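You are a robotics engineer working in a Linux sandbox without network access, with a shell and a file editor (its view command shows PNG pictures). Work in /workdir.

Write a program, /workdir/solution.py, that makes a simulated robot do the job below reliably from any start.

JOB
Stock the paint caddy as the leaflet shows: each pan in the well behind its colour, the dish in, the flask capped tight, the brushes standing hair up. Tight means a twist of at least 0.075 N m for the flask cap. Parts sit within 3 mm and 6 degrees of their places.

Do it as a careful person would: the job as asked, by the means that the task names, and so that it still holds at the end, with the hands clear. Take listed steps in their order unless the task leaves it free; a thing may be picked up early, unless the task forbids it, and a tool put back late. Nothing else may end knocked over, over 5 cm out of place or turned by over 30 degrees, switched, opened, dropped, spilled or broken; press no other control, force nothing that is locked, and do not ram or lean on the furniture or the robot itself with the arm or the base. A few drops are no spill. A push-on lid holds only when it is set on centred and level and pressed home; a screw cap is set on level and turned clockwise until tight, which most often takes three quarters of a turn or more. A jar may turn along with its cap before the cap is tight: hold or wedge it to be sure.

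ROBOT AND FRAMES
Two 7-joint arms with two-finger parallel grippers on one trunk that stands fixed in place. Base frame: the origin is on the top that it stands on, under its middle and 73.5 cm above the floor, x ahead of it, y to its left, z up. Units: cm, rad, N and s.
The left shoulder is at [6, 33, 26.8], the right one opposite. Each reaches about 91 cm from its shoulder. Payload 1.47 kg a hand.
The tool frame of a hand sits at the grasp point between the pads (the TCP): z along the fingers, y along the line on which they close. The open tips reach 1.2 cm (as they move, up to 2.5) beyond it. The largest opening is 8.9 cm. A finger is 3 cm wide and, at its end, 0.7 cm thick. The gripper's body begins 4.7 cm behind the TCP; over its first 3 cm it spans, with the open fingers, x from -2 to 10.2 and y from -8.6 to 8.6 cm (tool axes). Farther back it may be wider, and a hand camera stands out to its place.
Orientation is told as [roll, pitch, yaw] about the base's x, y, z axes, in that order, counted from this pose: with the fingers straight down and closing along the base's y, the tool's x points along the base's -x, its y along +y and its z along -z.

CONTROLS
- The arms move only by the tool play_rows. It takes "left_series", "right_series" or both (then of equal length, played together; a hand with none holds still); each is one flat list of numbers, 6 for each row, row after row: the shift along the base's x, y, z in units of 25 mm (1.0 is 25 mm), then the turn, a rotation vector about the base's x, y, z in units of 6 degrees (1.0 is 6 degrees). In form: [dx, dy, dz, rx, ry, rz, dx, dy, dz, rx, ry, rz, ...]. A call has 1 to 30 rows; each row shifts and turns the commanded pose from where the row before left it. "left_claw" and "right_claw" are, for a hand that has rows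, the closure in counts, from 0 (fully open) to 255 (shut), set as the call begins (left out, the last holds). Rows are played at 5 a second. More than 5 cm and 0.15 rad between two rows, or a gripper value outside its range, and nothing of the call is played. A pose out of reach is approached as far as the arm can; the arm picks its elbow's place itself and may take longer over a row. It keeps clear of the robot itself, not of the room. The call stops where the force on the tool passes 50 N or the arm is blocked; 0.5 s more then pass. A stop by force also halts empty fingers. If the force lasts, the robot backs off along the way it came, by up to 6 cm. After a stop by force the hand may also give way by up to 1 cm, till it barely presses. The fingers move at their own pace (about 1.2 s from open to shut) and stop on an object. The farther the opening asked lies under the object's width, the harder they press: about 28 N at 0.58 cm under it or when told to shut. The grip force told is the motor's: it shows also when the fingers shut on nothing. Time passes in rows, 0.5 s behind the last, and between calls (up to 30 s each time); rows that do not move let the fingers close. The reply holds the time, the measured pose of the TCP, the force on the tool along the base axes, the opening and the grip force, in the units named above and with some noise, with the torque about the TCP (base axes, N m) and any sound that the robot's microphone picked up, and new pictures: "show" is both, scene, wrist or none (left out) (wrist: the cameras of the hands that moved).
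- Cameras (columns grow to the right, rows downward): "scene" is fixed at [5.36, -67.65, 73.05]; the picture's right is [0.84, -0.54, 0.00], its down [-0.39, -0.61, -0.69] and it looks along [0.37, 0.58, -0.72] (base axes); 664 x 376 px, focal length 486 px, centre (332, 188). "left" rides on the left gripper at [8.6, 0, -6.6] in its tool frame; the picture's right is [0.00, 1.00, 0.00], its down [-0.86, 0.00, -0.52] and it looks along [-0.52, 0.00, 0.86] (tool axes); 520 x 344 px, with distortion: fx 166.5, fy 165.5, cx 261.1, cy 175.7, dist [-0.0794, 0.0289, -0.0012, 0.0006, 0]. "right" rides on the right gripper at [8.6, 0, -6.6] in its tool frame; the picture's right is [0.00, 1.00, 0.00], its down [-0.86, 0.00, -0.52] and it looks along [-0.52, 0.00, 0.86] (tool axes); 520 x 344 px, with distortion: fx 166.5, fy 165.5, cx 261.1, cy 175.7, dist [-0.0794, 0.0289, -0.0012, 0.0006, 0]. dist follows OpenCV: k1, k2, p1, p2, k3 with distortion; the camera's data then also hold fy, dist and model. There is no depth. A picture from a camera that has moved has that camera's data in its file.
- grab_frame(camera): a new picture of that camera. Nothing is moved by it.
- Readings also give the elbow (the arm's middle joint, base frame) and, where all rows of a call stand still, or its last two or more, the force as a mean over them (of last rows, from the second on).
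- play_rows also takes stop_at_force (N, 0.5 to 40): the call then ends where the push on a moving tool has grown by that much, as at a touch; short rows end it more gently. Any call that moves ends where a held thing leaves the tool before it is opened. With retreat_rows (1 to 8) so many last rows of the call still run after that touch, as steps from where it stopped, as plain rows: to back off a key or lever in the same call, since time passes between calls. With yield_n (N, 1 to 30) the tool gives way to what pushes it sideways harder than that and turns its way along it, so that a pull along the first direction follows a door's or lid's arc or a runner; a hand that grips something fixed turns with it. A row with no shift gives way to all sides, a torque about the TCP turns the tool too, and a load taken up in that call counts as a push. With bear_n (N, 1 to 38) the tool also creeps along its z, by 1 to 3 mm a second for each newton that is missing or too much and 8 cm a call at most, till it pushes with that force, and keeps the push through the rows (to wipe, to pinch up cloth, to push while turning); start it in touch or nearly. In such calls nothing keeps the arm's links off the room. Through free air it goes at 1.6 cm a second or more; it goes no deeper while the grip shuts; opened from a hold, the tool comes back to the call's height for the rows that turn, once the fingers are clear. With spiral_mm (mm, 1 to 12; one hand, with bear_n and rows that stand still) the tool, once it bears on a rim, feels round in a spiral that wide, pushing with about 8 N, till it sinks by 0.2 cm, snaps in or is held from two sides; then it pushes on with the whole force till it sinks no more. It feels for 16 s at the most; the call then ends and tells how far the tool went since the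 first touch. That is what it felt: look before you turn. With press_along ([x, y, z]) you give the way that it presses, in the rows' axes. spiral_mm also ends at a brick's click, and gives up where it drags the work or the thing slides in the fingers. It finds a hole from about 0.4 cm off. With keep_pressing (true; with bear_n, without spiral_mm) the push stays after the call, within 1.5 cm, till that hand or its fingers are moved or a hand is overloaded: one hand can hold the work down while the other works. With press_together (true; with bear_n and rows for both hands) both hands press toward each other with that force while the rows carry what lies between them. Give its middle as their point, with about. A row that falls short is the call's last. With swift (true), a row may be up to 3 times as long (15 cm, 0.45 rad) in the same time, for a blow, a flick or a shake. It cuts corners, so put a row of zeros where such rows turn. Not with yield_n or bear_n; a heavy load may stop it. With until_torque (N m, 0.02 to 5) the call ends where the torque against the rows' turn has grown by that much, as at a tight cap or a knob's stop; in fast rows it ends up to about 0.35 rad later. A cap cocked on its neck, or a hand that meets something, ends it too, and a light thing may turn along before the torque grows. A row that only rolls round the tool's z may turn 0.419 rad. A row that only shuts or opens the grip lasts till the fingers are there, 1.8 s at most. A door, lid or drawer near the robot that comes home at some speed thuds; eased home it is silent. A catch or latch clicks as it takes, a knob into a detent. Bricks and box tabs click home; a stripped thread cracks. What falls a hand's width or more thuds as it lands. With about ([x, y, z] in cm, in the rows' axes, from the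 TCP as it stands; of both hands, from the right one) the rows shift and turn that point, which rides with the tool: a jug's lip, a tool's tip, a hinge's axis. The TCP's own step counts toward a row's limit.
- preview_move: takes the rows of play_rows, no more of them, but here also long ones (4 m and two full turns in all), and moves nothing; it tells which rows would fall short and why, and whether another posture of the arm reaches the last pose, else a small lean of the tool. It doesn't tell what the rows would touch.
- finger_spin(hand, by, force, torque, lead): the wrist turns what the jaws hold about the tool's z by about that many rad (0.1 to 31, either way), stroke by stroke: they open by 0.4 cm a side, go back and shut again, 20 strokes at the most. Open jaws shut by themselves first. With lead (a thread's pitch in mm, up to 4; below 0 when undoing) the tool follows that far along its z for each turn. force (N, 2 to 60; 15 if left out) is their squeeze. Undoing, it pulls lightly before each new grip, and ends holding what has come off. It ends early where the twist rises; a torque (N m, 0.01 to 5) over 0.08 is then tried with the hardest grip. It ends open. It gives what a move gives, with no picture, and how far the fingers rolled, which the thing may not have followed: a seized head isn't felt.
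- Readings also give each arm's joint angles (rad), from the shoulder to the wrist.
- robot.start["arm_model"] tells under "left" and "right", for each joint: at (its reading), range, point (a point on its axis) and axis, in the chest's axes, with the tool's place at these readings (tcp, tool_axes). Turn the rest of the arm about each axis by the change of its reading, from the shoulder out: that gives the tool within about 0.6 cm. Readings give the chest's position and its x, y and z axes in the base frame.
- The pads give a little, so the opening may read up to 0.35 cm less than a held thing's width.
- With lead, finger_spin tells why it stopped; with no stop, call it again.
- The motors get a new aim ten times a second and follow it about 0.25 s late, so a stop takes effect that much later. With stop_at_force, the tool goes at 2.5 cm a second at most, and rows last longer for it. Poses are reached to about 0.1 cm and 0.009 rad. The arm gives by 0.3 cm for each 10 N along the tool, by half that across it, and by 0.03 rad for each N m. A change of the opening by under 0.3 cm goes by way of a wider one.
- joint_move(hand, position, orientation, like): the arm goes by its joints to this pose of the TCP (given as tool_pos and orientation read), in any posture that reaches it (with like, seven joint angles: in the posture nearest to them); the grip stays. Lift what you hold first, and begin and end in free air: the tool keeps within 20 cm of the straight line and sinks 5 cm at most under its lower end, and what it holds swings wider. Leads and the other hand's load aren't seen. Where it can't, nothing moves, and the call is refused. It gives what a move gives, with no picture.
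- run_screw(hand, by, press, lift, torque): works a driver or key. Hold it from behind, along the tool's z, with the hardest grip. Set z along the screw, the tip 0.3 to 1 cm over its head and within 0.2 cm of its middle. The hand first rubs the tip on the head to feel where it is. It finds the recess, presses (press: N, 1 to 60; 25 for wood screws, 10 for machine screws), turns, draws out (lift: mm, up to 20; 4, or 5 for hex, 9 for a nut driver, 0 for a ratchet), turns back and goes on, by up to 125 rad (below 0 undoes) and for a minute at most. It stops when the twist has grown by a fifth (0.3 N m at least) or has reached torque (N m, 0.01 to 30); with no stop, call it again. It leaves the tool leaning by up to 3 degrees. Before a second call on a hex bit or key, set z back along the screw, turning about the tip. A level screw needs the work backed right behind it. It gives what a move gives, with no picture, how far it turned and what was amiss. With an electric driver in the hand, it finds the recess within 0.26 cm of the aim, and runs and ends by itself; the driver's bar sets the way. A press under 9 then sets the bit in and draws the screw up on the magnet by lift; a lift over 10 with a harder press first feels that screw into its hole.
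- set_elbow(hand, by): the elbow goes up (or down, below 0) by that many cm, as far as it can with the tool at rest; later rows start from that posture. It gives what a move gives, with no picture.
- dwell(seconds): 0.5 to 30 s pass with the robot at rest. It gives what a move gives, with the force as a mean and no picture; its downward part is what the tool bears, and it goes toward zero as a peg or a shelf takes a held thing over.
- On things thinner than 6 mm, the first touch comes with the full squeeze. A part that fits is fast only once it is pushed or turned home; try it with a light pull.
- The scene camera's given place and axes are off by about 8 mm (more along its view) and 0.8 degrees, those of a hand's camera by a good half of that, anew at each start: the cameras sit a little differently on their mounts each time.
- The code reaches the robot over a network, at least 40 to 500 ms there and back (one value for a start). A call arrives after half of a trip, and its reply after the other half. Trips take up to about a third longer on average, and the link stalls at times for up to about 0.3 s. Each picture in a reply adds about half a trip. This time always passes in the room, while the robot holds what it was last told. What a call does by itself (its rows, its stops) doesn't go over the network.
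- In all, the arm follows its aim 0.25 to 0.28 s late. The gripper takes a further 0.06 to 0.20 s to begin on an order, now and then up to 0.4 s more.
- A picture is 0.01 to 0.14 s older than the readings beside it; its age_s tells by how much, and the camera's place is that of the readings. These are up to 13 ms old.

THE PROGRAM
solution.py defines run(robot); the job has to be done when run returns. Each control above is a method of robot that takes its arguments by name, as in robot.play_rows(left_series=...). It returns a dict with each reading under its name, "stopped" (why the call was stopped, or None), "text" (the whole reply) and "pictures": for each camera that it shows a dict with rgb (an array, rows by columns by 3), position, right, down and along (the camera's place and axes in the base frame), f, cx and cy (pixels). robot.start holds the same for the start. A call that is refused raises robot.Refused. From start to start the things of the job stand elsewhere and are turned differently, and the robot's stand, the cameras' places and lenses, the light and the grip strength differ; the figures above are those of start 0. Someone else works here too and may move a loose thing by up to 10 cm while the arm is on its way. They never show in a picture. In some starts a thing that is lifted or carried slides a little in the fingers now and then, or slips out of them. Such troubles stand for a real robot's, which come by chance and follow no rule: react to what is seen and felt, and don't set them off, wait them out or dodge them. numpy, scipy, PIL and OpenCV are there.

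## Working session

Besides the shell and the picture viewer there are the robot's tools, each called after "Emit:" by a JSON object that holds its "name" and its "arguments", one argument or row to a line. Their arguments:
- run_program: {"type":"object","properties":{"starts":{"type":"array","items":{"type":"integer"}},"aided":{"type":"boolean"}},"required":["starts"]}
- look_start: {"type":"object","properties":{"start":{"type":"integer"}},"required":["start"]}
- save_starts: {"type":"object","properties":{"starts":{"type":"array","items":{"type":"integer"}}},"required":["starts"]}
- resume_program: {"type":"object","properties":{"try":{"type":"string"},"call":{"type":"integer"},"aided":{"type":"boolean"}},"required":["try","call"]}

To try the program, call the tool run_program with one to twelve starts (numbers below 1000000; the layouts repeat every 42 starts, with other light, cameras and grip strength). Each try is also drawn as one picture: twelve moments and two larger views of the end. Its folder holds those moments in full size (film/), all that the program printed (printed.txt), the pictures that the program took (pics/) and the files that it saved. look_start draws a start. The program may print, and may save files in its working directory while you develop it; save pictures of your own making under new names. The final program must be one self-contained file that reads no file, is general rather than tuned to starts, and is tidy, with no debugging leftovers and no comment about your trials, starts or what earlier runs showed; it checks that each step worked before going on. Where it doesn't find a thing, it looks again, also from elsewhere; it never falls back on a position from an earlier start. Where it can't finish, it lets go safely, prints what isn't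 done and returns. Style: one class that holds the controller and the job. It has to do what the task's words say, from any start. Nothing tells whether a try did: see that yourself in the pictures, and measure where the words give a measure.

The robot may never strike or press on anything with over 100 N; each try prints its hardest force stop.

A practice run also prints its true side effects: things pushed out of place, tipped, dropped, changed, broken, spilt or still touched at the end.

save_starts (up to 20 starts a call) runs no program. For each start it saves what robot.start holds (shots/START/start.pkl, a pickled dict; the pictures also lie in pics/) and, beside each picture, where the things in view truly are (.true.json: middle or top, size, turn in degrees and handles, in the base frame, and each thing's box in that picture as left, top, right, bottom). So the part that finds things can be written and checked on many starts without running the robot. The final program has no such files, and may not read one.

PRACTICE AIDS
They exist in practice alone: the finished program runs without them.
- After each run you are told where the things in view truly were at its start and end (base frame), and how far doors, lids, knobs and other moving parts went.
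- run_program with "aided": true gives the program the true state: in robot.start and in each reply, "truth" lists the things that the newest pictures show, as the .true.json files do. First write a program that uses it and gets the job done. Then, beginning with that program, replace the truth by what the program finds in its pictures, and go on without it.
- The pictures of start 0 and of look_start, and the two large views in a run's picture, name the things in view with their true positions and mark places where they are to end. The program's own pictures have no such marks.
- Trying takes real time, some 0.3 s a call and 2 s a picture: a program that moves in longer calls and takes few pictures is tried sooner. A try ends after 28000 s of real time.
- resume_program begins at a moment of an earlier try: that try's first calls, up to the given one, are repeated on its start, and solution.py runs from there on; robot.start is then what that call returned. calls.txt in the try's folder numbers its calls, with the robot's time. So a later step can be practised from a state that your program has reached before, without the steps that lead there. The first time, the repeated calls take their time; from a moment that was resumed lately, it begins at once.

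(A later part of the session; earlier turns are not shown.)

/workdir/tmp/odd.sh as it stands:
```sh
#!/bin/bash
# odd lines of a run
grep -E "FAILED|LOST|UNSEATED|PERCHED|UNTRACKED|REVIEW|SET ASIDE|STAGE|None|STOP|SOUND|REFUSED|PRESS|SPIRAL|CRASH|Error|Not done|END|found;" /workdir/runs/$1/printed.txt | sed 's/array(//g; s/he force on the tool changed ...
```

Emit:
{"name": "run_program", "arguments": {
  "starts": [142,150,152,155,156,157,159,161,162,163],
  "aided": true
}}

```text
start 142: the program ran to its end; ended at 1031 s after 484 calls; force stops 0; side effects: none; picture: runs/023_start142/film.png
truly, at the start (base frame, cm): paint caddy middle [25.1, -3.3, 1.4], turned -94.0 degrees; yellow paint pan middle [41.0, -17.8, 0.7], turned -99.0 degrees; orange paint pan middle [19.2, -33.9, 0.7], turned -70.0 degrees; red paint pan middle [36.0, -27.1, 0.7], turned -87.0 degrees; pink paint pan middle [29.5, -28.2, 0.7], turned -88.0 degrees; purple paint pan middle [43.1, -23.0, 0.7], turned -122.0 degrees; teal paint pan middle [28.5, -33.1, 0.7], turned -91.0 degrees; green paint pan middle [43.5, -30.0, 0.7], turned -72.0 degrees; beige paint pan middle [21.6, -22.7, 0.7], turned -98.0 degrees; brown paint pan middle [36.3, -32.5, 0.7], turned -100.0 degrees; grey paint pan middle [22.0, -27.6, 0.7], turned -81.0 degrees; black paint pan middle [30.4, -23.3, 0.7], turned -129.0 degrees; mixing dish middle [39.1, -11.0, 0.9], turned -99.0 degrees; square water flask middle [38.4, -3.3, 3.1], turned -150.0 degrees; thin red brush middle [37.1, 19.7, 1.7], turned -77.0 degrees; medium blue brush middle [37.9, 16.2, 1.8], turned -77.0 degrees
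truly, at the end (base frame, cm): paint caddy middle [25.3, -3.7, 1.4], turned -94.0 degrees; yellow paint pan middle [27.5, 7.4, 2.9], turned 86.0 degrees; orange paint pan middle [27.4, 4.6, 2.9], turned 86.0 degrees; red paint pan middle [27.2, 1.8, 2.9], turned 86.0 degrees; pink paint pan middle [27.0, -1.0, 2.9], turned 86.0 degrees; purple paint pan middle [26.8, -3.8, 2.9], turned 86.0 degrees; blue paint pan middle [26.6, -6.6, 2.9], turned -94.0 degrees; teal paint pan middle [22.1, 7.8, 2.9], turned 86.0 degrees; green paint pan middle [21.9, 5.0, 2.9], turned 87.0 degrees; beige paint pan middle [21.7, 2.1, 2.9], turned -93.0 degrees; brown paint pan middle [21.4, -0.7, 2.9], turned 87.0 degrees; grey paint pan middle [21.3, -3.5, 2.9], turned -93.0 degrees; black paint pan middle [21.1, -6.2, 2.9], turned 86.0 degrees; mixing dish middle [21.1, -12.5, 3.1], turned 168.0 degrees; square water flask middle [28.7, -13.1, 4.3], turned 88.0 degrees; thin red brush middle [31.6, 6.4, 8.6], turned -170.0 degrees
..........................................................................
...................................................................................................
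...................................................................................................
...................................................................................................
...................................................................................................
...................................................................................................
...................................................................................................
...................................................................................................
...................................................................................................
...................................................................................................
...................................................................................................
...................................................................................................
...................................................................................................
...................................................................................................
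...................................................................................................
...................................................................................................
...................................................................................................
...................................................................................................
...................................................................................................
...................................................................................................
...................................................................................................
...................................................................................................
...................................................................................................
...................................................................................................
...................................................................................................

[483 1030s] END done 18

start 150: the program ran to its end; ended at 811 s after 443 calls; force stops 0; side effects: none; picture: runs/023_start150/film.png
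truly, at the start (base frame, cm): paint caddy middle [29.2, -3.9, 1.4], turned -88.0 degrees; yellow paint pan middle [34.3, -27.7, 0.7], turned -105.0 degrees; orange paint pan middle [13.9, -24.0, 0.7], turned 41.0 degrees; red paint pan middle [40.8, -22.2, 0.7], turned -88.0 degrees; pink paint pan middle [28.4, -27.7, 0.7], turned -94.0 degrees; purple paint pan middle [41.1, -32.6, 0.7], turned -136.0 degrees; blue paint pan middle [14.2, -15.5, 0.7], turned 82.0 degrees; teal paint pan middle [20.6, -31.8, 0.7], turned -121.0 degrees; green paint pan middle [41.6, -26.5, 0.7], turned -74.0 degrees; beige paint pan middle [28.1, -21.9, 0.7], turned -68.0 degrees; brown paint pan middle [31.9, -35.0, 0.7], turned -85.0 degrees; grey paint pan middle [21.8, -24.9, 0.7], turned -100.0 degrees; black paint pan middle [35.3, -23.5, 0.7], turned -93.0 degrees; mixing dish middle [41.8, -11.5, 0.9], turned -94.0 degrees; square water flask middle [41.9, -3.3, 3.1], turned 130.0 degrees; thin red brush middle [36.9, 20.2, 1.7], turned -90.0 degrees
truly, at the end (base frame, cm): paint caddy middle [29.3, -3.9, 1.4], turned -87.0 degrees; yellow paint pan middle [30.4, 7.4, 2.9], turned 93.0 degrees; orange paint pan middle [30.6, 4.5, 2.9], turned 93.0 degrees; red paint pan middle [30.7, 1.7, 2.9], turned -88.0 degrees; pink paint pan middle [30.8, -1.0, 2.9], turned -87.0 degrees; purple paint pan middle [31.0, -3.8, 2.9], turned 93.0 degrees; blue paint pan middle [31.1, -6.6, 2.9], turned 93.0 degrees; teal paint pan middle [24.9, 7.0, 2.9], turned -87.0 degrees; green paint pan middle [24.9, 4.3, 2.9], turned 93.0 degrees; beige paint pan middle [25.1, 1.5, 2.9], turned 93.0 degrees; brown paint pan middle [25.2, -1.3, 2.9], turned 93.0 degrees; grey paint pan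 middle [25.4, -4.1, 2.9], turned -87.0 degrees; black paint pan middle [25.5, -6.9, 2.9], turned 93.0 degrees; mixing dish middle [26.3, -13.2, 3.1], turned 147.0 degrees; square water flask middle [33.9, -12.8, 4.3], turned 4.0 degrees; thin red brush middle [34.5, 6.9, 8.6], turned -162.0 degrees
...........................................................................
...................................................................................................
...................................................................................................
...................................................................................................
...................................................................................................
...................................................................................................
...................................................................................................
...................................................................................................
...................................................................................................
...................................................................................................
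...................................................................................................
...................................................................................................
...................................................................................................
...................................................................................................
...................................................................................................
...................................................................................................
...................................................................................................
...................................................................................................
...................................................................................................
...................................................................................................
...................................................................................................
...................................................................................................
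...................................................................................................
...................................................................................................
...................................................................................................

[443 810s] END done 18

start 152: the program ran to its end; ended at 869 s after 497 calls; force stops 0; side effects: none; picture: runs/023_start152/film.png
truly, at the start (base frame, cm): paint caddy middle [27.4, -2.9, 1.4], turned -95.0 degrees; yellow paint pan middle [34.2, -26.8, 0.7], turned -89.0 degrees; orange paint pan middle [17.7, -22.4, 0.7], turned -79.0 degrees; red paint pan middle [41.2, -23.1, 0.7], turned -86.0 degrees; pink paint pan middle [26.9, -26.5, 0.7], turned -66.0 degrees; purple paint pan middle [39.9, -34.5, 0.7], turned -91.0 degrees; blue paint pan middle [14.5, -12.6, 0.7], turned -173.0 degrees; teal paint pan middle [29.1, -32.2, 0.7], turned -25.0 degrees; green paint pan middle [45.1, -29.7, 0.7], turned -85.0 degrees; beige paint pan middle [27.8, -19.9, 0.7], turned -87.0 degrees; brown paint pan middle [34.2, -31.1, 0.7], turned -89.0 degrees; grey paint pan middle [20.2, -27.9, 0.7], turned -76.0 degrees; black paint pan middle [33.4, -21.8, 0.7], turned -103.0 degrees; mixing dish middle [43.8, -15.3, 0.9], turned -69.0 degrees; square water flask middle [42.8, -3.7, 3.1], turned -98.0 degrees; thin red brush middle [34.9, 19.3, 1.7], turned -98.0 degrees
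truly, at the end (base frame, cm): paint caddy middle [27.5, -2.8, 1.4], turned -96.0 degrees; yellow paint pan middle [30.2, 8.2, 2.9], turned 84.0 degrees; orange paint pan middle [29.9, 5.5, 2.9], turned -96.0 degrees; red paint pan middle [29.6, 2.7, 2.9], turned 84.0 degrees; pink paint pan middle [29.3, -0.1, 2.9], turned 84.0 degrees; purple paint pan middle [29.1, -2.9, 2.9], turned 84.0 degrees; blue paint pan middle [28.8, -5.7, 2.9], turned -96.0 degrees; teal paint pan middle [24.6, 8.8, 2.9], turned 84.0 degrees; green paint pan middle [24.4, 6.0, 2.9], turned 84.0 degrees; beige paint pan middle [24.1, 3.2, 2.9], turned 85.0 degrees; brown paint pan middle [23.8, 0.4, 2.9], turned -96.0 degrees; grey paint pan middle [23.5, -2.3, 2.9], turned 84.0 degrees; black paint pan middle [23.3, -5.1, 2.9], turned 84.0 degrees; mixing dish middle [23.1, -11.5, 3.1], turned -168.0 degrees; square water flask middle [30.7, -12.2, 4.3], turned 175.0 degrees; thin red brush middle [34.2, 7.1, 8.6], turned -138.0 degrees
...........................................................................
...................................................................................................
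...................................................................................................
...................................................................................................
...................................................................................................
...................................................................................................
...................................................................................................
...................................................................................................
...................................................................................................
...................................................................................................
...................................................................................................
...................................................................................................
...................................................................................................
...................................................................................................
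...................................................................................................
...................................................................................................
...................................................................................................
...................................................................................................
...................................................................................................
...................................................................................................
...................................................................................................
...................................................................................................
...................................................................................................
...................................................................................................
...................................................................................................

[496 869s] END done 18

start 155: the program ran to its end; ended at 964 s after 496 calls; force stops 0; side effects: none; picture: runs/023_start155/film.png
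truly, at the start (base frame, cm): paint caddy middle [23.4, -5.7, 1.4], turned -88.0 degrees; yellow paint pan middle [34.5, -27.6, 0.7], turned 78.0 degrees; orange paint pan middle [10.3, -23.1, 0.7], turned -116.0 degrees; red paint pan middle [39.8, -20.5, 0.7], turned -4.0 degrees; pink paint pan middle [27.8, -28.1, 0.7], turned -101.0 degrees; purple paint pan middle [41.2, -32.4, 0.7], turned -70.0 degrees; blue paint pan middle [9.2, -11.8, 0.7], turned -119.0 degrees; teal paint pan middle [17.3, -32.4, 0.7], turned -113.0 degrees; green paint pan middle [43.5, -27.5, 0.7], turned -91.0 degrees; beige paint pan middle [28.4, -22.5, 0.7], turned -78.0 degrees; brown paint pan middle [34.6, -33.9, 0.7], turned -72.0 degrees; grey paint pan middle [9.8, -17.7, 0.7], turned -70.0 degrees; black paint pan middle [35.1, -22.7, 0.7], turned -89.0 degrees; mixing dish middle [38.8, -11.2, 0.9], turned -93.0 degrees; square water flask middle [35.5, -3.6, 3.1], turned -85.0 degrees; thin red brush middle [21.9, 19.0, 1.7], turned -59.0 degrees
truly, at the end (base frame, cm): paint caddy middle [23.4, -5.3, 1.4], turned -88.0 degrees; yellow paint pan middle [24.6, 5.9, 2.9], turned -88.0 degrees; orange paint pan middle [24.7, 3.1, 2.9], turned -88.0 degrees; red paint pan middle [24.8, 0.3, 2.9], turned -88.0 degrees; pink paint pan middle [24.9, -2.5, 2.9], turned -88.0 degrees; purple paint pan middle [25.0, -5.3, 2.9], turned 92.0 degrees; blue paint pan middle [25.1, -8.1, 2.9], turned -88.0 degrees; green paint pan middle [19.2, 3.0, 2.9], turned 92.0 degrees; beige paint pan middle [19.2, 0.1, 2.9], turned 92.0 degrees; brown paint pan middle [19.4, -2.6, 2.9], turned 92.0 degrees; grey paint pan middle [19.4, -5.5, 2.9], turned -88.0 degrees; black paint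 pan middle [19.5, -8.2, 2.9], turned 92.0 degrees; mixing dish middle [20.2, -14.6, 3.1], turned -63.0 degrees; square water flask middle [27.8, -14.3, 4.3], turned -177.0 degrees; thin red brush middle [29.0, 5.2, 8.6], turned -102.0 degrees; medium blue brush middle [29.0, -0.6, 8.6], turned -106.0 degrees
...........................................................................
...................................................................................................
...................................................................................................
...................................................................................................
...................................................................................................
...................................................................................................
...................................................................................................
...................................................................................................
...................................................................................................
...................................................................................................
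...................................................................................................
...................................................................................................
...................................................................................................
...................................................................................................
...................................................................................................
...................................................................................................
...................................................................................................
...................................................................................................
...................................................................................................
...................................................................................................
...................................................................................................
...................................................................................................
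...................................................................................................
...................................................................................................
...................................................................................................

[496 964s] END done 18

start 156: the program ran to its end; ended at 866 s after 458 calls; force stops 0; side effects: none; picture: runs/023_start156/film.png
truly, at the start (base frame, cm): paint caddy middle [31.0, -3.3, 1.4], turned -90.0 degrees; yellow paint pan middle [36.0, -28.1, 0.7], turned -92.0 degrees; orange paint pan middle [17.1, -19.5, 0.7], turned -120.0 degrees; red paint pan middle [46.0, -22.5, 0.7], turned -67.0 degrees; pink paint pan middle [22.2, -31.8, 0.7], turned -98.0 degrees; purple paint pan middle [39.4, -34.0, 0.7], turned -75.0 degrees; blue paint pan middle [17.3, -14.1, 0.7], turned 51.0 degrees; teal paint pan middle [28.5, -33.3, 0.7], turned 105.0 degrees; green paint pan middle [45.7, -28.8, 0.7], turned -106.0 degrees; beige paint pan middle [24.5, -22.0, 0.7], turned -61.0 degrees; brown paint pan middle [28.0, -27.2, 0.7], turned -90.0 degrees; grey paint pan middle [16.4, -26.4, 0.7], turned -117.0 degrees; black paint pan middle [36.4, -22.9, 0.7], turned 83.0 degrees; mixing dish middle [43.8, -14.1, 0.9], turned 75.0 degrees; square water flask middle [42.4, -2.2, 3.1], turned -96.0 degrees; thin red brush middle [21.9, 18.3, 1.7], turned -85.0 degrees
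truly, at the end (base frame, cm): paint caddy middle [31.0, -3.3, 1.4], turned -90.0 degrees; yellow paint pan middle [32.6, 7.9, 2.9], turned 90.0 degrees; orange paint pan middle [32.5, 5.1, 2.9], turned 91.0 degrees; red paint pan middle [32.6, 2.3, 2.9], turned 90.0 degrees; pink paint pan middle [32.6, -0.5, 2.9], turned -90.0 degrees; purple paint pan middle [32.6, -3.3, 2.9], turned 90.0 degrees; blue paint pan middle [32.6, -6.1, 2.9], turned 90.0 degrees; teal paint pan middle [27.0, 8.0, 2.9], turned -90.0 degrees; green paint pan middle [27.0, 5.1, 2.9], turned 90.0 degrees; beige paint pan middle [27.0, 2.3, 2.9], turned -90.0 degrees; brown paint pan middle [27.0, -0.5, 2.9], turned -90.0 degrees; grey paint pan middle [27.0, -3.3, 2.9], turned -90.0 degrees; black paint pan middle [27.0, -6.1, 2.9], turned -90.0 degrees; mixing dish middle [27.5, -12.4, 3.1], turned -13.0 degrees; square water flask middle [35.1, -12.3, 4.3], turned 90.0 degrees; thin red brush middle [36.7, 7.3, 8.6], turned -136.0 degrees
...........................................................................
...................................................................................................
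...................................................................................................
...................................................................................................
...................................................................................................
...................................................................................................
...................................................................................................
...................................................................................................
...................................................................................................
...................................................................................................
...................................................................................................
...................................................................................................
...................................................................................................
...................................................................................................
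...................................................................................................
...................................................................................................
...................................................................................................
...................................................................................................
...................................................................................................
...................................................................................................
...................................................................................................
...................................................................................................
...................................................................................................
...................................................................................................
...................................................................................................

[458 866s] END done 18

start 157: the program ran to its end; ended at 851 s after 460 calls; force stops 0; side effects: none; picture: runs/023_start157/film.png
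truly, at the start (base frame, cm): paint caddy middle [27.5, -4.0, 1.4], turned -90.0 degrees; yellow paint pan middle [34.6, -27.1, 0.7], turned -128.0 degrees; orange paint pan middle [22.3, -34.1, 0.7], turned -61.0 degrees; red paint pan middle [39.3, -20.9, 0.7], turned -96.0 degrees; pink paint pan middle [28.1, -28.0, 0.7], turned -97.0 degrees; purple paint pan middle [48.7, -29.9, 0.7], turned -83.0 degrees; blue paint pan middle [14.2, -15.7, 0.7], turned -8.0 degrees; teal paint pan middle [20.5, -23.1, 0.7], turned -102.0 degrees; green paint pan middle [44.9, -23.5, 0.7], turned -69.0 degrees; beige paint pan middle [26.5, -23.5, 0.7], turned -80.0 degrees; brown paint pan middle [34.3, -33.5, 0.7], turned -67.0 degrees; grey paint pan middle [15.5, -21.9, 0.7], turned -91.0 degrees; black paint pan middle [32.8, -20.7, 0.7], turned 113.0 degrees; mixing dish middle [40.3, -11.2, 0.9], turned -83.0 degrees; square water flask middle [42.1, -1.1, 3.1], turned -73.0 degrees; thin red brush middle [34.0, 18.0, 1.7], turned -83.0 degrees
truly, at the end (base frame, cm): paint caddy middle [27.5, -4.1, 1.4], turned -90.0 degrees; yellow paint pan middle [29.2, 7.1, 2.9], turned 90.0 degrees; orange paint pan middle [29.1, 4.3, 2.9], turned 90.0 degrees; red paint pan middle [29.2, 1.6, 2.9], turned -90.0 degrees; pink paint pan middle [29.2, -1.3, 2.9], turned -90.0 degrees; purple paint pan middle [29.1, -4.1, 2.9], turned 89.0 degrees; blue paint pan middle [29.1, -6.9, 2.9], turned 90.0 degrees; teal paint pan middle [23.5, 7.1, 2.9], turned -90.0 degrees; green paint pan middle [23.6, 4.3, 2.9], turned 90.0 degrees; beige paint pan middle [23.6, 1.5, 2.9], turned -91.0 degrees; brown paint pan middle [23.5, -1.2, 2.9], turned 89.0 degrees; grey paint pan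 middle [23.5, -4.1, 2.9], turned -90.0 degrees; black paint pan middle [23.5, -6.9, 2.9], turned 90.0 degrees; mixing dish middle [24.0, -13.2, 3.1], turned 4.0 degrees; square water flask middle [31.6, -13.2, 4.3], turned 92.0 degrees; thin red brush middle [33.3, 6.4, 8.6], turned -165.0 degrees
...........................................................................
...................................................................................................
...................................................................................................
...................................................................................................
...................................................................................................
...................................................................................................
...................................................................................................
...................................................................................................
...................................................................................................
...................................................................................................
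...................................................................................................
...................................................................................................
...................................................................................................
...................................................................................................
...................................................................................................
...................................................................................................
...................................................................................................
...................................................................................................
...................................................................................................
...................................................................................................
...................................................................................................
...................................................................................................
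...................................................................................................
...................................................................................................
...................................................................................................

[460 850s] END done 18

start 159: the program ran to its end; ended at 978 s after 455 calls; force stops 0; side effects: none; picture: runs/023_start159/film.png
truly, at the start (base frame, cm): paint caddy middle [29.4, -5.4, 1.4], turned -88.0 degrees; yellow paint pan middle [35.8, -26.4, 0.7], turned -92.0 degrees; orange paint pan middle [8.7, -21.3, 0.7], turned -100.0 degrees; red paint pan middle [41.3, -17.8, 0.7], turned -104.0 degrees; pink paint pan middle [27.9, -27.7, 0.7], turned -174.0 degrees; purple paint pan middle [41.5, -34.2, 0.7], turned -87.0 degrees; blue paint pan middle [22.8, -21.9, 0.7], turned -98.0 degrees; teal paint pan middle [16.8, -21.4, 0.7], turned -109.0 degrees; green paint pan middle [44.1, -25.8, 0.7], turned 57.0 degrees; beige paint pan middle [29.1, -22.7, 0.7], turned -94.0 degrees; brown paint pan middle [35.3, -31.1, 0.7], turned -95.0 degrees; grey paint pan middle [15.4, -14.7, 0.7], turned -127.0 degrees; black paint pan middle [34.5, -21.9, 0.7], turned -92.0 degrees; mixing dish middle [42.3, -10.9, 0.9], turned -98.0 degrees; square water flask middle [42.0, -3.4, 3.1], turned 172.0 degrees; thin red brush middle [29.5, 15.9, 1.7], turned -103.0 degrees
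truly, at the end (base frame, cm): paint caddy middle [29.3, -5.3, 1.4], turned -89.0 degrees; yellow paint pan middle [30.6, 6.0, 2.9], turned -89.0 degrees; orange paint pan middle [30.7, 3.1, 2.9], turned -89.0 degrees; red paint pan middle [30.7, 0.3, 2.9], turned -89.0 degrees; pink paint pan middle [30.8, -2.4, 2.9], turned -89.0 degrees; purple paint pan middle [30.9, -5.2, 2.9], turned 91.0 degrees; blue paint pan middle [31.0, -8.0, 2.9], turned -89.0 degrees; teal paint pan middle [25.0, 5.8, 2.9], turned -89.0 degrees; green paint pan middle [25.1, 3.0, 2.9], turned -88.0 degrees; beige paint pan middle [25.2, 0.2, 2.9], turned 92.0 degrees; brown paint pan middle [25.3, -2.6, 2.9], turned 92.0 degrees; grey paint pan middle [25.3, -5.4, 2.9], turned -88.0 degrees; black paint pan middle [25.4, -8.2, 2.9], turned -88.0 degrees; mixing dish middle [26.0, -14.5, 3.1], turned 144.0 degrees; square water flask middle [33.7, -14.3, 4.3], turned -89.0 degrees; thin red brush middle [34.7, 5.4, 8.6], turned -164.0 degrees
...........................................................................
...................................................................................................
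...................................................................................................
...................................................................................................
...................................................................................................
...................................................................................................
...................................................................................................
...................................................................................................
...................................................................................................
...................................................................................................
...................................................................................................
...................................................................................................
...................................................................................................
...................................................................................................
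...................................................................................................
...................................................................................................
...................................................................................................
...................................................................................................
...................................................................................................
...................................................................................................
...................................................................................................
...................................................................................................
...................................................................................................
...................................................................................................
...................................................................................................

[455 978s] END done 18

start 161: the program ran to its end; ended at 867 s after 464 calls; force stops 0; side effects: none; picture: runs/023_start161/film.png
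truly, at the start (base frame, cm): paint caddy middle [24.4, -23.3, 1.4], turned -90.0 degrees; yellow paint pan middle [34.8, -46.2, 0.7], turned -87.0 degrees; orange paint pan middle [17.0, -40.5, 0.7], turned 3.0 degrees; red paint pan middle [45.8, -41.2, 0.7], turned -56.0 degrees; pink paint pan middle [27.5, -48.6, 0.7], turned -97.0 degrees; purple paint pan middle [48.1, -52.0, 0.7], turned -95.0 degrees; blue paint pan middle [23.3, -42.3, 0.7], turned 23.0 degrees; teal paint pan middle [23.4, -53.7, 0.7], turned -86.0 degrees; green paint pan middle [41.8, -47.1, 0.7], turned -115.0 degrees; beige paint pan middle [29.2, -42.9, 0.7], turned -99.0 degrees; brown paint pan middle [37.4, -53.3, 0.7], turned 166.0 degrees; grey paint pan middle [9.7, -46.2, 0.7], turned -113.0 degrees; black paint pan middle [34.5, -40.4, 0.7], turned -88.0 degrees; mixing dish middle [41.9, -34.9, 0.9], turned -95.0 degrees; square water flask middle [41.1, -23.3, 3.1], turned 8.0 degrees; thin red brush middle [21.5, -1.1, 1.7], turned -89.0 degrees
truly, at the end (base frame, cm): paint caddy middle [24.6, -23.5, 1.4], turned -90.0 degrees; yellow paint pan middle [26.2, -12.3, 2.9], turned 90.0 degrees; orange paint pan middle [26.2, -15.1, 2.9], turned 90.0 degrees; red paint pan middle [26.2, -17.9, 2.9], turned 90.0 degrees; pink paint pan middle [26.2, -20.7, 2.9], turned 90.0 degrees; purple paint pan middle [26.1, -23.5, 2.9], turned -90.0 degrees; blue paint pan middle [26.2, -26.3, 2.9], turned 89.0 degrees; teal paint pan middle [20.6, -12.2, 2.9], turned -90.0 degrees; green paint pan middle [20.6, -15.1, 2.9], turned -90.0 degrees; beige paint pan middle [20.6, -17.8, 2.9], turned 90.0 degrees; brown paint pan middle [20.6, -20.7, 2.9], turned -90.0 degrees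; grey paint pan middle [20.5, -23.4, 2.9], turned 89.0 degrees; black paint pan middle [20.6, -26.2, 2.9], turned 90.0 degrees; mixing dish middle [21.1, -32.5, 3.1], turned -96.0 degrees; square water flask middle [28.6, -32.6, 4.3], turned 1.0 degrees; thin red brush middle [30.3, -13.0, 8.6], turned -166.0 degrees
...........................................................................
...................................................................................................
...................................................................................................
...................................................................................................
...................................................................................................
...................................................................................................
...................................................................................................
...................................................................................................
...................................................................................................
...................................................................................................
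...................................................................................................
...................................................................................................
...................................................................................................
...................................................................................................
...................................................................................................
...................................................................................................
...................................................................................................
...................................................................................................
...................................................................................................
...................................................................................................
...................................................................................................
...................................................................................................
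...................................................................................................
...................................................................................................
...................................................................................................

[463 867s] END done 18

start 162: the program ran to its end; ended at 927 s after 458 calls; force stops 0; side effects: none; picture: runs/023_start162/film.png
truly, at the start (base frame, cm): paint caddy middle [25.2, -2.5, 1.4], turned -94.0 degrees; yellow paint pan middle [33.0, -28.3, 0.7], turned -97.0 degrees; orange paint pan middle [14.6, -27.5, 0.7], turned -47.0 degrees; red paint pan middle [41.3, -23.3, 0.7], turned -107.0 degrees; pink paint pan middle [27.4, -27.1, 0.7], turned -93.0 degrees; purple paint pan middle [47.5, -26.7, 0.7], turned -134.0 degrees; blue paint pan middle [21.6, -20.2, 0.7], turned -119.0 degrees; teal paint pan middle [23.5, -34.6, 0.7], turned -88.0 degrees; green paint pan middle [39.9, -30.9, 0.7], turned -60.0 degrees; beige paint pan middle [28.4, -20.9, 0.7], turned 6.0 degrees; brown paint pan middle [30.8, -33.8, 0.7], turned -82.0 degrees; grey paint pan middle [13.5, -17.5, 0.7], turned -81.0 degrees; black paint pan middle [32.9, -21.6, 0.7], turned -98.0 degrees; mixing dish middle [40.6, -12.8, 0.9], turned -96.0 degrees; square water flask middle [40.4, -5.3, 3.1], turned -77.0 degrees; thin red brush middle [34.3, 19.4, 1.7], turned -90.0 degrees
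truly, at the end (base frame, cm): paint caddy middle [25.3, -2.5, 1.4], turned -94.0 degrees; yellow paint pan middle [27.6, 8.6, 2.9], turned 86.0 degrees; orange paint pan middle [27.5, 5.8, 2.9], turned 86.0 degrees; red paint pan middle [27.2, 3.0, 2.9], turned 86.0 degrees; pink paint pan middle [27.1, 0.2, 2.9], turned -94.0 degrees; purple paint pan middle [26.9, -2.5, 2.9], turned -94.0 degrees; blue paint pan middle [26.6, -5.4, 2.9], turned -94.0 degrees; teal paint pan middle [22.0, 9.0, 2.9], turned 86.0 degrees; green paint pan middle [21.9, 6.2, 2.9], turned 86.0 degrees; beige paint pan middle [21.6, 3.4, 2.9], turned 86.0 degrees; brown paint pan middle [21.5, 0.6, 2.9], turned 86.0 degrees; grey paint pan middle [21.2, -2.2, 2.9], turned -94.0 degrees; black paint pan middle [21.1, -5.0, 2.9], turned -94.0 degrees; mixing dish middle [21.1, -11.4, 3.2], turned 167.0 degrees; square water flask middle [28.7, -11.8, 4.3], turned -94.0 degrees; thin red brush middle [31.9, 7.8, 8.6], turned -169.0 degrees
...........................................................................
...................................................................................................
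...................................................................................................
...................................................................................................
...................................................................................................
...................................................................................................
...................................................................................................
...................................................................................................
...................................................................................................
...................................................................................................
...................................................................................................
...................................................................................................
...................................................................................................
...................................................................................................
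...................................................................................................
...................................................................................................
...................................................................................................
...................................................................................................
...................................................................................................
...................................................................................................
...................................................................................................
...................................................................................................
...................................................................................................
...................................................................................................
...................................................................................................

[458 927s] END done 18

start 163: the program ran to its end; ended at 1089 s after 527 calls; force stops 0; side effects: none; picture: runs/023_start163/film.png
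truly, at the start (base frame, cm): paint caddy middle [27.8, -9.5, 1.4], turned -92.0 degrees; yellow paint pan middle [33.2, -32.1, 0.7], turned 49.0 degrees; orange paint pan middle [17.1, -38.3, 0.7], turned -52.0 degrees; red paint pan middle [40.7, -24.5, 0.7], turned -111.0 degrees; pink paint pan middle [16.1, -20.4, 0.7], turned -64.0 degrees; purple paint pan middle [43.0, -39.3, 0.7], turned -103.0 degrees; blue paint pan middle [18.8, -28.3, 0.7], turned -75.0 degrees; teal paint pan middle [27.2, -36.7, 0.7], turned -104.0 degrees; green paint pan middle [42.2, -35.4, 0.7], turned -91.0 degrees; beige paint pan middle [25.6, -26.2, 0.7], turned -107.0 degrees; brown paint pan middle [35.8, -39.3, 0.7], turned -75.0 degrees; grey paint pan middle [27.6, -32.2, 0.7], turned -87.0 degrees; black paint pan middle [39.0, -29.8, 0.7], turned -83.0 degrees; mixing dish middle [41.8, -17.3, 0.9], turned -86.0 degrees; square water flask middle [42.1, -8.1, 3.1], turned -95.0 degrees; thin red brush middle [26.5, 11.4, 1.7], turned -100.0 degrees
truly, at the end (base frame, cm): paint caddy middle [27.9, -9.5, 1.4], turned -92.0 degrees; yellow paint pan middle [29.8, 1.6, 2.9], turned 88.0 degrees; orange paint pan middle [29.8, -1.2, 2.9], turned 88.0 degrees; red paint pan middle [29.7, -4.0, 2.9], turned 88.0 degrees; pink paint pan middle [29.6, -6.7, 2.9], turned -92.0 degrees; purple paint pan middle [29.5, -9.5, 2.9], turned 88.0 degrees; blue paint pan middle [29.4, -12.4, 2.9], turned 88.0 degrees; teal paint pan middle [24.2, 1.9, 2.9], turned -92.0 degrees; green paint pan middle [24.2, -0.9, 2.9], turned 88.0 degrees; beige paint pan middle [24.0, -3.7, 2.9], turned -92.0 degrees; brown paint pan middle [23.9, -6.5, 2.9], turned 88.0 degrees; grey paint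 pan middle [23.8, -9.3, 2.9], turned -92.0 degrees; black paint pan middle [23.8, -12.2, 2.9], turned 88.0 degrees; mixing dish middle [24.1, -18.5, 3.1], turned -54.0 degrees; square water flask middle [31.7, -18.8, 4.3], turned 89.0 degrees; thin red brush middle [33.9, 0.8, 8.6], turned -168.0 degrees
..........................................................................
...................................................................................................
...................................................................................................
...................................................................................................
...................................................................................................
...................................................................................................
...................................................................................................
...................................................................................................
...................................................................................................
...................................................................................................
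...................................................................................................
...................................................................................................
...................................................................................................
...................................................................................................
...................................................................................................
...................................................................................................
...................................................................................................
...................................................................................................
...................................................................................................
...................................................................................................
...................................................................................................
...................................................................................................
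...................................................................................................
...................................................................................................
...................................................................................................

[527 1089s] END done 18
```

```bash
cd /workdir; sort -k4 -n -r tmp/memlog.txt | head -1; for s in 142 150 152 155 156 157 159 161 162 163; do echo "== $s"; tmp/odd.sh 023_start$s 170 | grep -v "END\|changed \[\] missing \[\]\|lower True.*PRESS\|found; missing \[\]"; done; cat tmp/fin.py; cd tmp; python3 fin.py 023_142 023_150 023_152 023_155 023_156 023_157 023_159 023_161 023_162 023_163 | cut -c1-250
```

```text
06:59:39 Mem: 3987 2718 967 13 572 1268 299404 298368 297028
== 142
[75 159s]   again blue pan LOST 1 [10.98 -8.87  0.71] d [0. 0.] sc 0.02 miss 0.85 [([13.5, -3.5, 0.7], -92.0, 0)]
[75 159s]   pick FAILED w 4.6 [10.95 -8.83  6.61] None
[109 208s] REVIEW [10.98 -8.87  0.71] changed [('blue pan', ([13.48, -3.51,  0.72]), (89.3, 'tilt', 0.0)), F, [([13.5, -3.5, 0.7], -92.0, 0)])] missing [] dt 12.4
   REFUSED joint_move it found no way there; nothing moved
[253 496s]   lower FAILED err [-0.03  0.07  0.56] pitch -0.50 PRESS 
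[260 521s]   lower True err [ 0.2  -0.26 -0.08] pitch -0.50 SPIRAL 
[296 583s]   lower FAILED err [0.03 0.07 0.36] pitch -0.50 PRESS 
== 150
[140 226s]   lower FAILED err [0.08 0.05 0.47] pitch 0.00 PRESS 
[147 248s]   lower True err [ 0.09 -0.12 -0.03] pitch -0.00 SPIRAL 
[289 459s]   lower FAILED err [0.05 0.03 0.46] pitch -0.50 PRESS 
[296 470s]   lower True err [ 0.1  -0.26 -0.01] pitch -0.50 SPIRAL t sank and bears again, or is held fro
== 152
[121 195s]   lower FAILED err [0.04 0.04 0.45] pitch -0.00 PRESS 
[212 331s]   travel FAILED right [23.39 -3.28  7.83  0.75 -1.66] [ 28.19 -23.83  11.01   0.75  -4.44] None None
[212 331s]   put FAILED w 3.18 None
   REFUSED joint_move it found no way there; nothing moved
[223 354s]   SET ASIDE
[251 395s]   lower FAILED err [-0.03 -0.03  0.18] pitch 0.00 PRESS 
[277 424s]   placed brown pan PERCHED 1 sc 0.52 miss 0.23 seat [23.74  0.32  2.92] [([23.7, 0.3, 2.9], -95.0, 0)]
[305 465s]   lower FAILED err [0.02 0.03 0.49] pitch -0.00 PRESS 
[312 488s]   lower True err [ 0.05 -0.05  0.  ] pitch -0.00 SPIRAL 
[330 512s]   lower FAILED err [0.06 0.03 0.46] pitch -0.00 PRESS 
== 155
[103 186s]   lower FAILED err [ 0.06 -0.01  0.35] pitch -0.00 PRESS 
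[110 209s]   lower True err [ 0.13 -0.02 -0.11] pitch -0.00 SPIRAL 
[226 395s]   lower FAILED err [0.03 0.01 0.48] pitch 0.30 PRESS 
[233 418s]   lower True err [-0.01  0.04  0.  ] pitch 0.30 SPIRAL 
[298 527s]   pick FAILED w 3.88 [ 19.03 -28.21   6.31] None
[311 548s] PLAN teal pan ('right', [11.44,  0.04,  3.38, -0.5 ,  2.71]), 2.0, 3.4, ('STAGE', [ 34., -34.]))) dt 6.8
[328 585s]   SET ASIDE
== 156
[76 140s]   again blue pan LOST 1 [ 17.29 -14.06   0.71] d [0. 0.] sc 0.03 miss 0.80 [([7.5, -15.9, 0.7], 51.0, 0)]
[76 140s]   pick FAILED w 4.56 [ 17.3  -14.08   6.64] None
[89 158s] REVIEW [ 17.29 -14.06   0.71] changed [('blue pan', ([  7.6 , -15.87,   0.71]), (50.0, 'tilt', 0.0)), F, [([7.5, -15.9, 0.7], 51.0, 0)])] missing [] dt 11.5
[306 500s]   lower FAILED err [0.03 0.09 0.5 ] pitch -0.00 PRESS 
== 157
[76 138s]   again blue pan LOST 1 [ 14.23 -15.74   0.71] d [0. 0.] sc 0.01 miss 0.77 [([17.8, -9.3, 0.7], -9.0, 0)]
[76 138s]   pick FAILED w 4.61 [ 15.96 -16.01   6.65] None
[99 169s] REVIEW [ 14.23 -15.74   0.71] changed [('blue pan', ([17.8 , -9.35,  0.71]), (170.3, 'tilt', 0.0)), F, [([17.8, -9.3, 0.7], -9.0, 0)])] missing [] dt 12.6
[186 311s]   lower FAILED err [0.03 0.2  0.52] pitch -0.50 PRESS 
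[193 320s]   lower True err [-0.04  0.16  0.03] pitch -0.50 SPIRAL t sank and bears again, or is held fro
== 159
[111 220s]   again pink pan LOST 1 [ 27.87 -27.68   0.72] d [0. 0.] sc 0.02 miss 0.63 [([20.2, -26.3, 0.7], -172.0, 0)]
[111 220s]   pick FAILED w 4.59 [ 27.73 -27.67   6.63] None
[124 241s] REVIEW [ 27.87 -27.68   0.72] changed [('pink pan', ([ 20.14, -26.27,   0.71]), (8.3, 'tilt', 0.0)), F, [([20.2, -26.3, 0.7], -172.0, 0)])] missing [] dt 14.8
[305 582s]   lower FAILED err [0.04 0.14 0.53] pitch -0.50 PRESS 
[312 607s]   lower True err [ 0.09 -0.01 -0.06] pitch -0.50 SPIRAL 
== 161
[194 321s]   lower FAILED err [0.03 0.1  0.49] pitch -0.50 PRESS 
[201 330s]   lower True err [ 0.01 -0.   -0.02] pitch -0.49 SPIRAL t sank and bears again, or is held fro
[221 366s]   lower FAILED err [-0.02  0.07  0.2 ] pitch -0.50 PRESS 
[301 486s]   lower FAILED err [0.06 0.07 0.45] pitch 0.00 PRESS 
[357 577s]   lower FAILED err [ 0.25 -0.05  1.55] pitch 0.01 PRESS 
[364 587s]   lower True err [-0.23  0.03 -0.04] pitch 0.00 SPIRAL t sank and bears again, or is held fro
   REFUSED joint_move it found no way there; nothing moved
== 162
[103 191s]   lower FAILED err [0.02 0.1  0.47] pitch -0.00 PRESS 
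[147 263s] PLAN orange pan ('right', [10.31,  0.57,  3.38, -0.5 ,  3.31]), 2.0, 3.4, ('STAGE', [ 44.5, -22. ]))) dt 9.0
[164 305s]   SET ASIDE
[254 451s]   again beige pan LOST 1 [ 28.46 -20.95   0.71] d [0. 0.] sc -0.01 miss 0.64 [([32.7, -25.6, 0.7], 7.0, 0)]
[254 451s]   pick FAILED w 4.58 [ 28.35 -20.9    6.66] None
[267 470s] REVIEW [ 28.46 -20.95   0.71] changed [('beige pan', ([ 32.71, -25.57,   0.71]), (8.3, 'tilt', 0.0)), F, [([32.7, -25.6, 0.7], 7.0, 0)])] missing [] dt 14.3
== 163
[76 164s]   again blue pan LOST 1 [ 18.86 -28.23   0.71] d [0. 0.] sc 0.03 miss 0.78 [([12.3, -27.3, 0.7], -75.0, 0)]
[76 164s]   pick FAILED w 3.4 [ 20.57 -27.7    6.86] None
[89 186s] REVIEW [ 18.86 -28.23   0.71] changed [('blue pan', ([ 12.35, -27.33,   0.71]), (105.3, 'tilt', 0.0)), F, [([12.3, -27.3, 0.7], -75.0, 0)])] missing [] dt 9.8
[89 186s] PLAN blue pan ('right', [ 9.63,  0.74,  3.01, -0.5 ,  3.26]), 2.0, 5.0, ('STAGE', [ 34. , -26.5]))) dt 4.1
[105 234s]   lower FAILED err [0.11 0.02 0.98] pitch -0.50  
[110 240s]   lower FAILED err [-0.03 -0.06  0.88] pitch -0.50  
[115 246s]   lower FAILED err [0.13 0.03 0.88] pitch -0.50  
[120 252s]   lower FAILED err [-0.09 -0.    0.88] pitch -0.50  
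[125 258s]   lower FAILED err [ 0.16 -0.04  0.84] pitch -0.50  
[130 264s]   lower FAILED err [-0.19 -0.05  0.74] pitch -0.50  
[135 269s]   lower FAILED err [-0.03 -0.    0.72] pitch -0.50  
[136 270s]   put FAILED w 2.01 None
[139 275s]   SET ASIDE
[152 295s] REVIEW [ 34.1  -26.45   1.28] changed [('blue pan', ([ 33.92, -26.36,   0.72]), (90.5, 'tilt', 0.0)), F, [([33.9, -26.4, 0.7], -90.0, 0)])] missing [] dt 11.6
[221 433s]   lower FAILED err [0.05 0.03 0.5 ] pitch -0.00 PRESS 
[246 478s]   lower FAILED err [0.21 0.08 0.5 ] pitch -0.50 PRESS 
[287 545s]   lower FAILED err [0.07 0.02 0.4 ] pitch -0.01 PRESS 
"true end state from aided logs"
from v import *
for a in sys.argv[1:]:
    r,s=a.split('_'); L,E,m,G=light(r,s); hist={}
    for g in G:
        for t in L[g][2].get('truth') or []: hist.setdefault(t['name'],[]).append((g,t['centre'][2],t['tilt']))
    d=[k for k in hist if 'dish' in k][0]; out=[]
    for h in hist[d]:
        if not out or out[-1][1:]!=h[1:]: out.append(h)
    print(a,out)
    print('   ',{k.split()[-3] if 'pan' in k else k:v[-1] for k,v in hist.items() if v[-1][2]>0 and 'brush' not in k or 'cap' in k or 'brush' in k})
023_142 [(5, 0.9, 0), (367, 5.3, 0), (372, 3.1, 0)]
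    {'thin red brush': (481, 8.6, 0), 'medium blue brush': (396, 1.8, 90)}
023_150 [(5, 0.9, 0), (324, 5.2, 0), (329, 3.1, 0)]
    {'thin red brush': (441, 8.6, 0)}
023_152 [(5, 0.9, 0), (382, 5.2, 0), (387, 3.1, 0)]
    {'thin red brush': (494, 8.6, 0)}
023_155 [(5, 0.9, 0), (372, 5.2, 0), (377, 3.1, 0)]
    {'thin red brush': (494, 8.6, 3), 'medium blue brush': (434, 1.8, 90), 'thick black brush': (401, 1.9, 90)}
023_156 [(5, 0.9, 0), (340, 5.3, 0), (345, 3.1, 0)]
    {'thin red brush': (456, 8.6, 0)}
023_157 [(5, 0.9, 0), (344, 5.2, 0), (349, 3.1, 0)]
    {'thin red brush': (458, 8.6, 0)}
023_159 [(5, 0.9, 0), (340, 5.1, 0), (345, 3.1, 0)]
    {'thin red brush': (453, 8.6, 0)}
023_161 [(5, 0.9, 0), (336, 5.1, 0), (341, 3.1, 0)]
    {'thin red brush': (461, 8.6, 0), 'medium blue brush': (374, 1.8, 90), 'thick black brush': (374, 1.9, 90), 'flask cap': (374, 0.8, 0)}
023_162 [(5, 0.9, 0), (344, 5.2, 0), (349, 3.2, 1)]
    {'mixing dish': (456, 3.2, 1), 'thin red brush': (456, 8.6, 2)}
023_163 [(5, 0.9, 0), (412, 5.1, 0), (417, 3.1, 0)]
    {'thin red brush': (525, 8.6, 0)}
```

```bash
cd /workdir; sed -n '/\[89 186s\] PLAN/,/\[139 /p' runs/023_start163/printed.txt | cut -c1-200 | head -12; grep -n "def light" -A14 tmp/off.py tmp/v.py | head -40; grep -n "def view_at" -A8 tmp/off.py tmp/v.py
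```

```text
[89 186s] PLAN blue pan ('right', array([ 9.63,  0.74,  3.01, -0.5 ,  3.26]), 2.0, 5.0, ('STAGE', array([ 34. , -26.5]))) dt 4.1
[95 215s]   again blue pan ok 1 [ 12.35 -27.3    0.71] d [0.   0.03] sc 0.47 miss 0.14 [([12.3, -27.3, 0.7], -75.0, 0)]
[98 220s]   hold A [ 0.45 -0.  ] 0.2 deg sc 0.36 ('true-est', array([ 0.16,  0.01, -0.03]), 0)
[103 231s]   hold B [-0.    0.03] -0.0 deg sc 0.37 ('true-est', array([-0.09,  0.06, -0.72]), 27)
[105 234s]   lower FAILED err [0.11 0.02 0.98] pitch -0.50  he force on the tool changed by as muc
[108 237s]   hold B [-0.   -0.02] -0.0 deg sc 0.41 ('true-est', array([-0.05,  0.09, -0.53]), 20)
[110 240s]   lower FAILED err [-0.03 -0.06  0.88] pitch -0.50  he force on the tool changed by as muc
[113 242s]   hold B [-0. -0.] -0.1 deg sc 0.40 ('true-est', array([ 0.04,  0.04, -0.45]), 19)
[115 246s]   lower FAILED err [0.13 0.03 0.88] pitch -0.50  he force on the tool changed by as muc
[118 248s]   hold B [-0.    0.01] -0.0 deg sc 0.42 ('true-est', array([-0.  ,  0.04, -0.46]), 18)
[120 252s]   lower FAILED err [-0.09 -0.    0.88] pitch -0.50  he force on the tool changed by as muc
[123 254s]   hold B [-0. -0.] -0.0 deg sc 0.41 ('true-est', array([-0.  ,  0.05, -0.43]), 17)
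tmp/off.py:61:def light(r,s):
tmp/off.py-62-    L,d=loadrun(r,s); E=[]; f=open(d+'/ev.pkl','rb')
tmp/off.py-63-    while True:
tmp/off.py-64-        try: E.append(pickle.load(f))
tmp/off.py-65-        except Exception: break
tmp/off.py-66-    m={'left':np.zeros(6),'right':np.zeros(6)}
tmp/off.py-67-    for e in E:
tmp/off.py-68-        if e[1]=='calib': m[e[2]]=e[4]
tmp/off.py-69-    return L,E,m,[i for i,x in enumerate(L) if x[0]=='grab_frame']
tmp/off.py:58:def view_at(L,i,mounts):
tmp/off.py-59-    rd=next(o for n,k,o in L[i::-1] if 'left_tool_pos' in o); n,k,o=L[i]; h=k['camera']
tmp/off.py-60-    v=make_view(o['pictures'][h],mounts[h],rd[h+'_gripper_width']); v.hand=h; v.n=i; v.truth=o.get('truth'); v.w=rd[h+'_gripper_width']; return v
tmp/off.py-61-def light(r,s):
tmp/off.py-62-    L,d=loadrun(r,s); E=[]; f=open(d+'/ev.pkl','rb')
tmp/off.py-63-    while True:
tmp/off.py-64-        try: E.append(pickle.load(f))
tmp/off.py-65-        except Exception: break
tmp/off.py-66-    m={'left':np.zeros(6),'right':np.zeros(6)}
```

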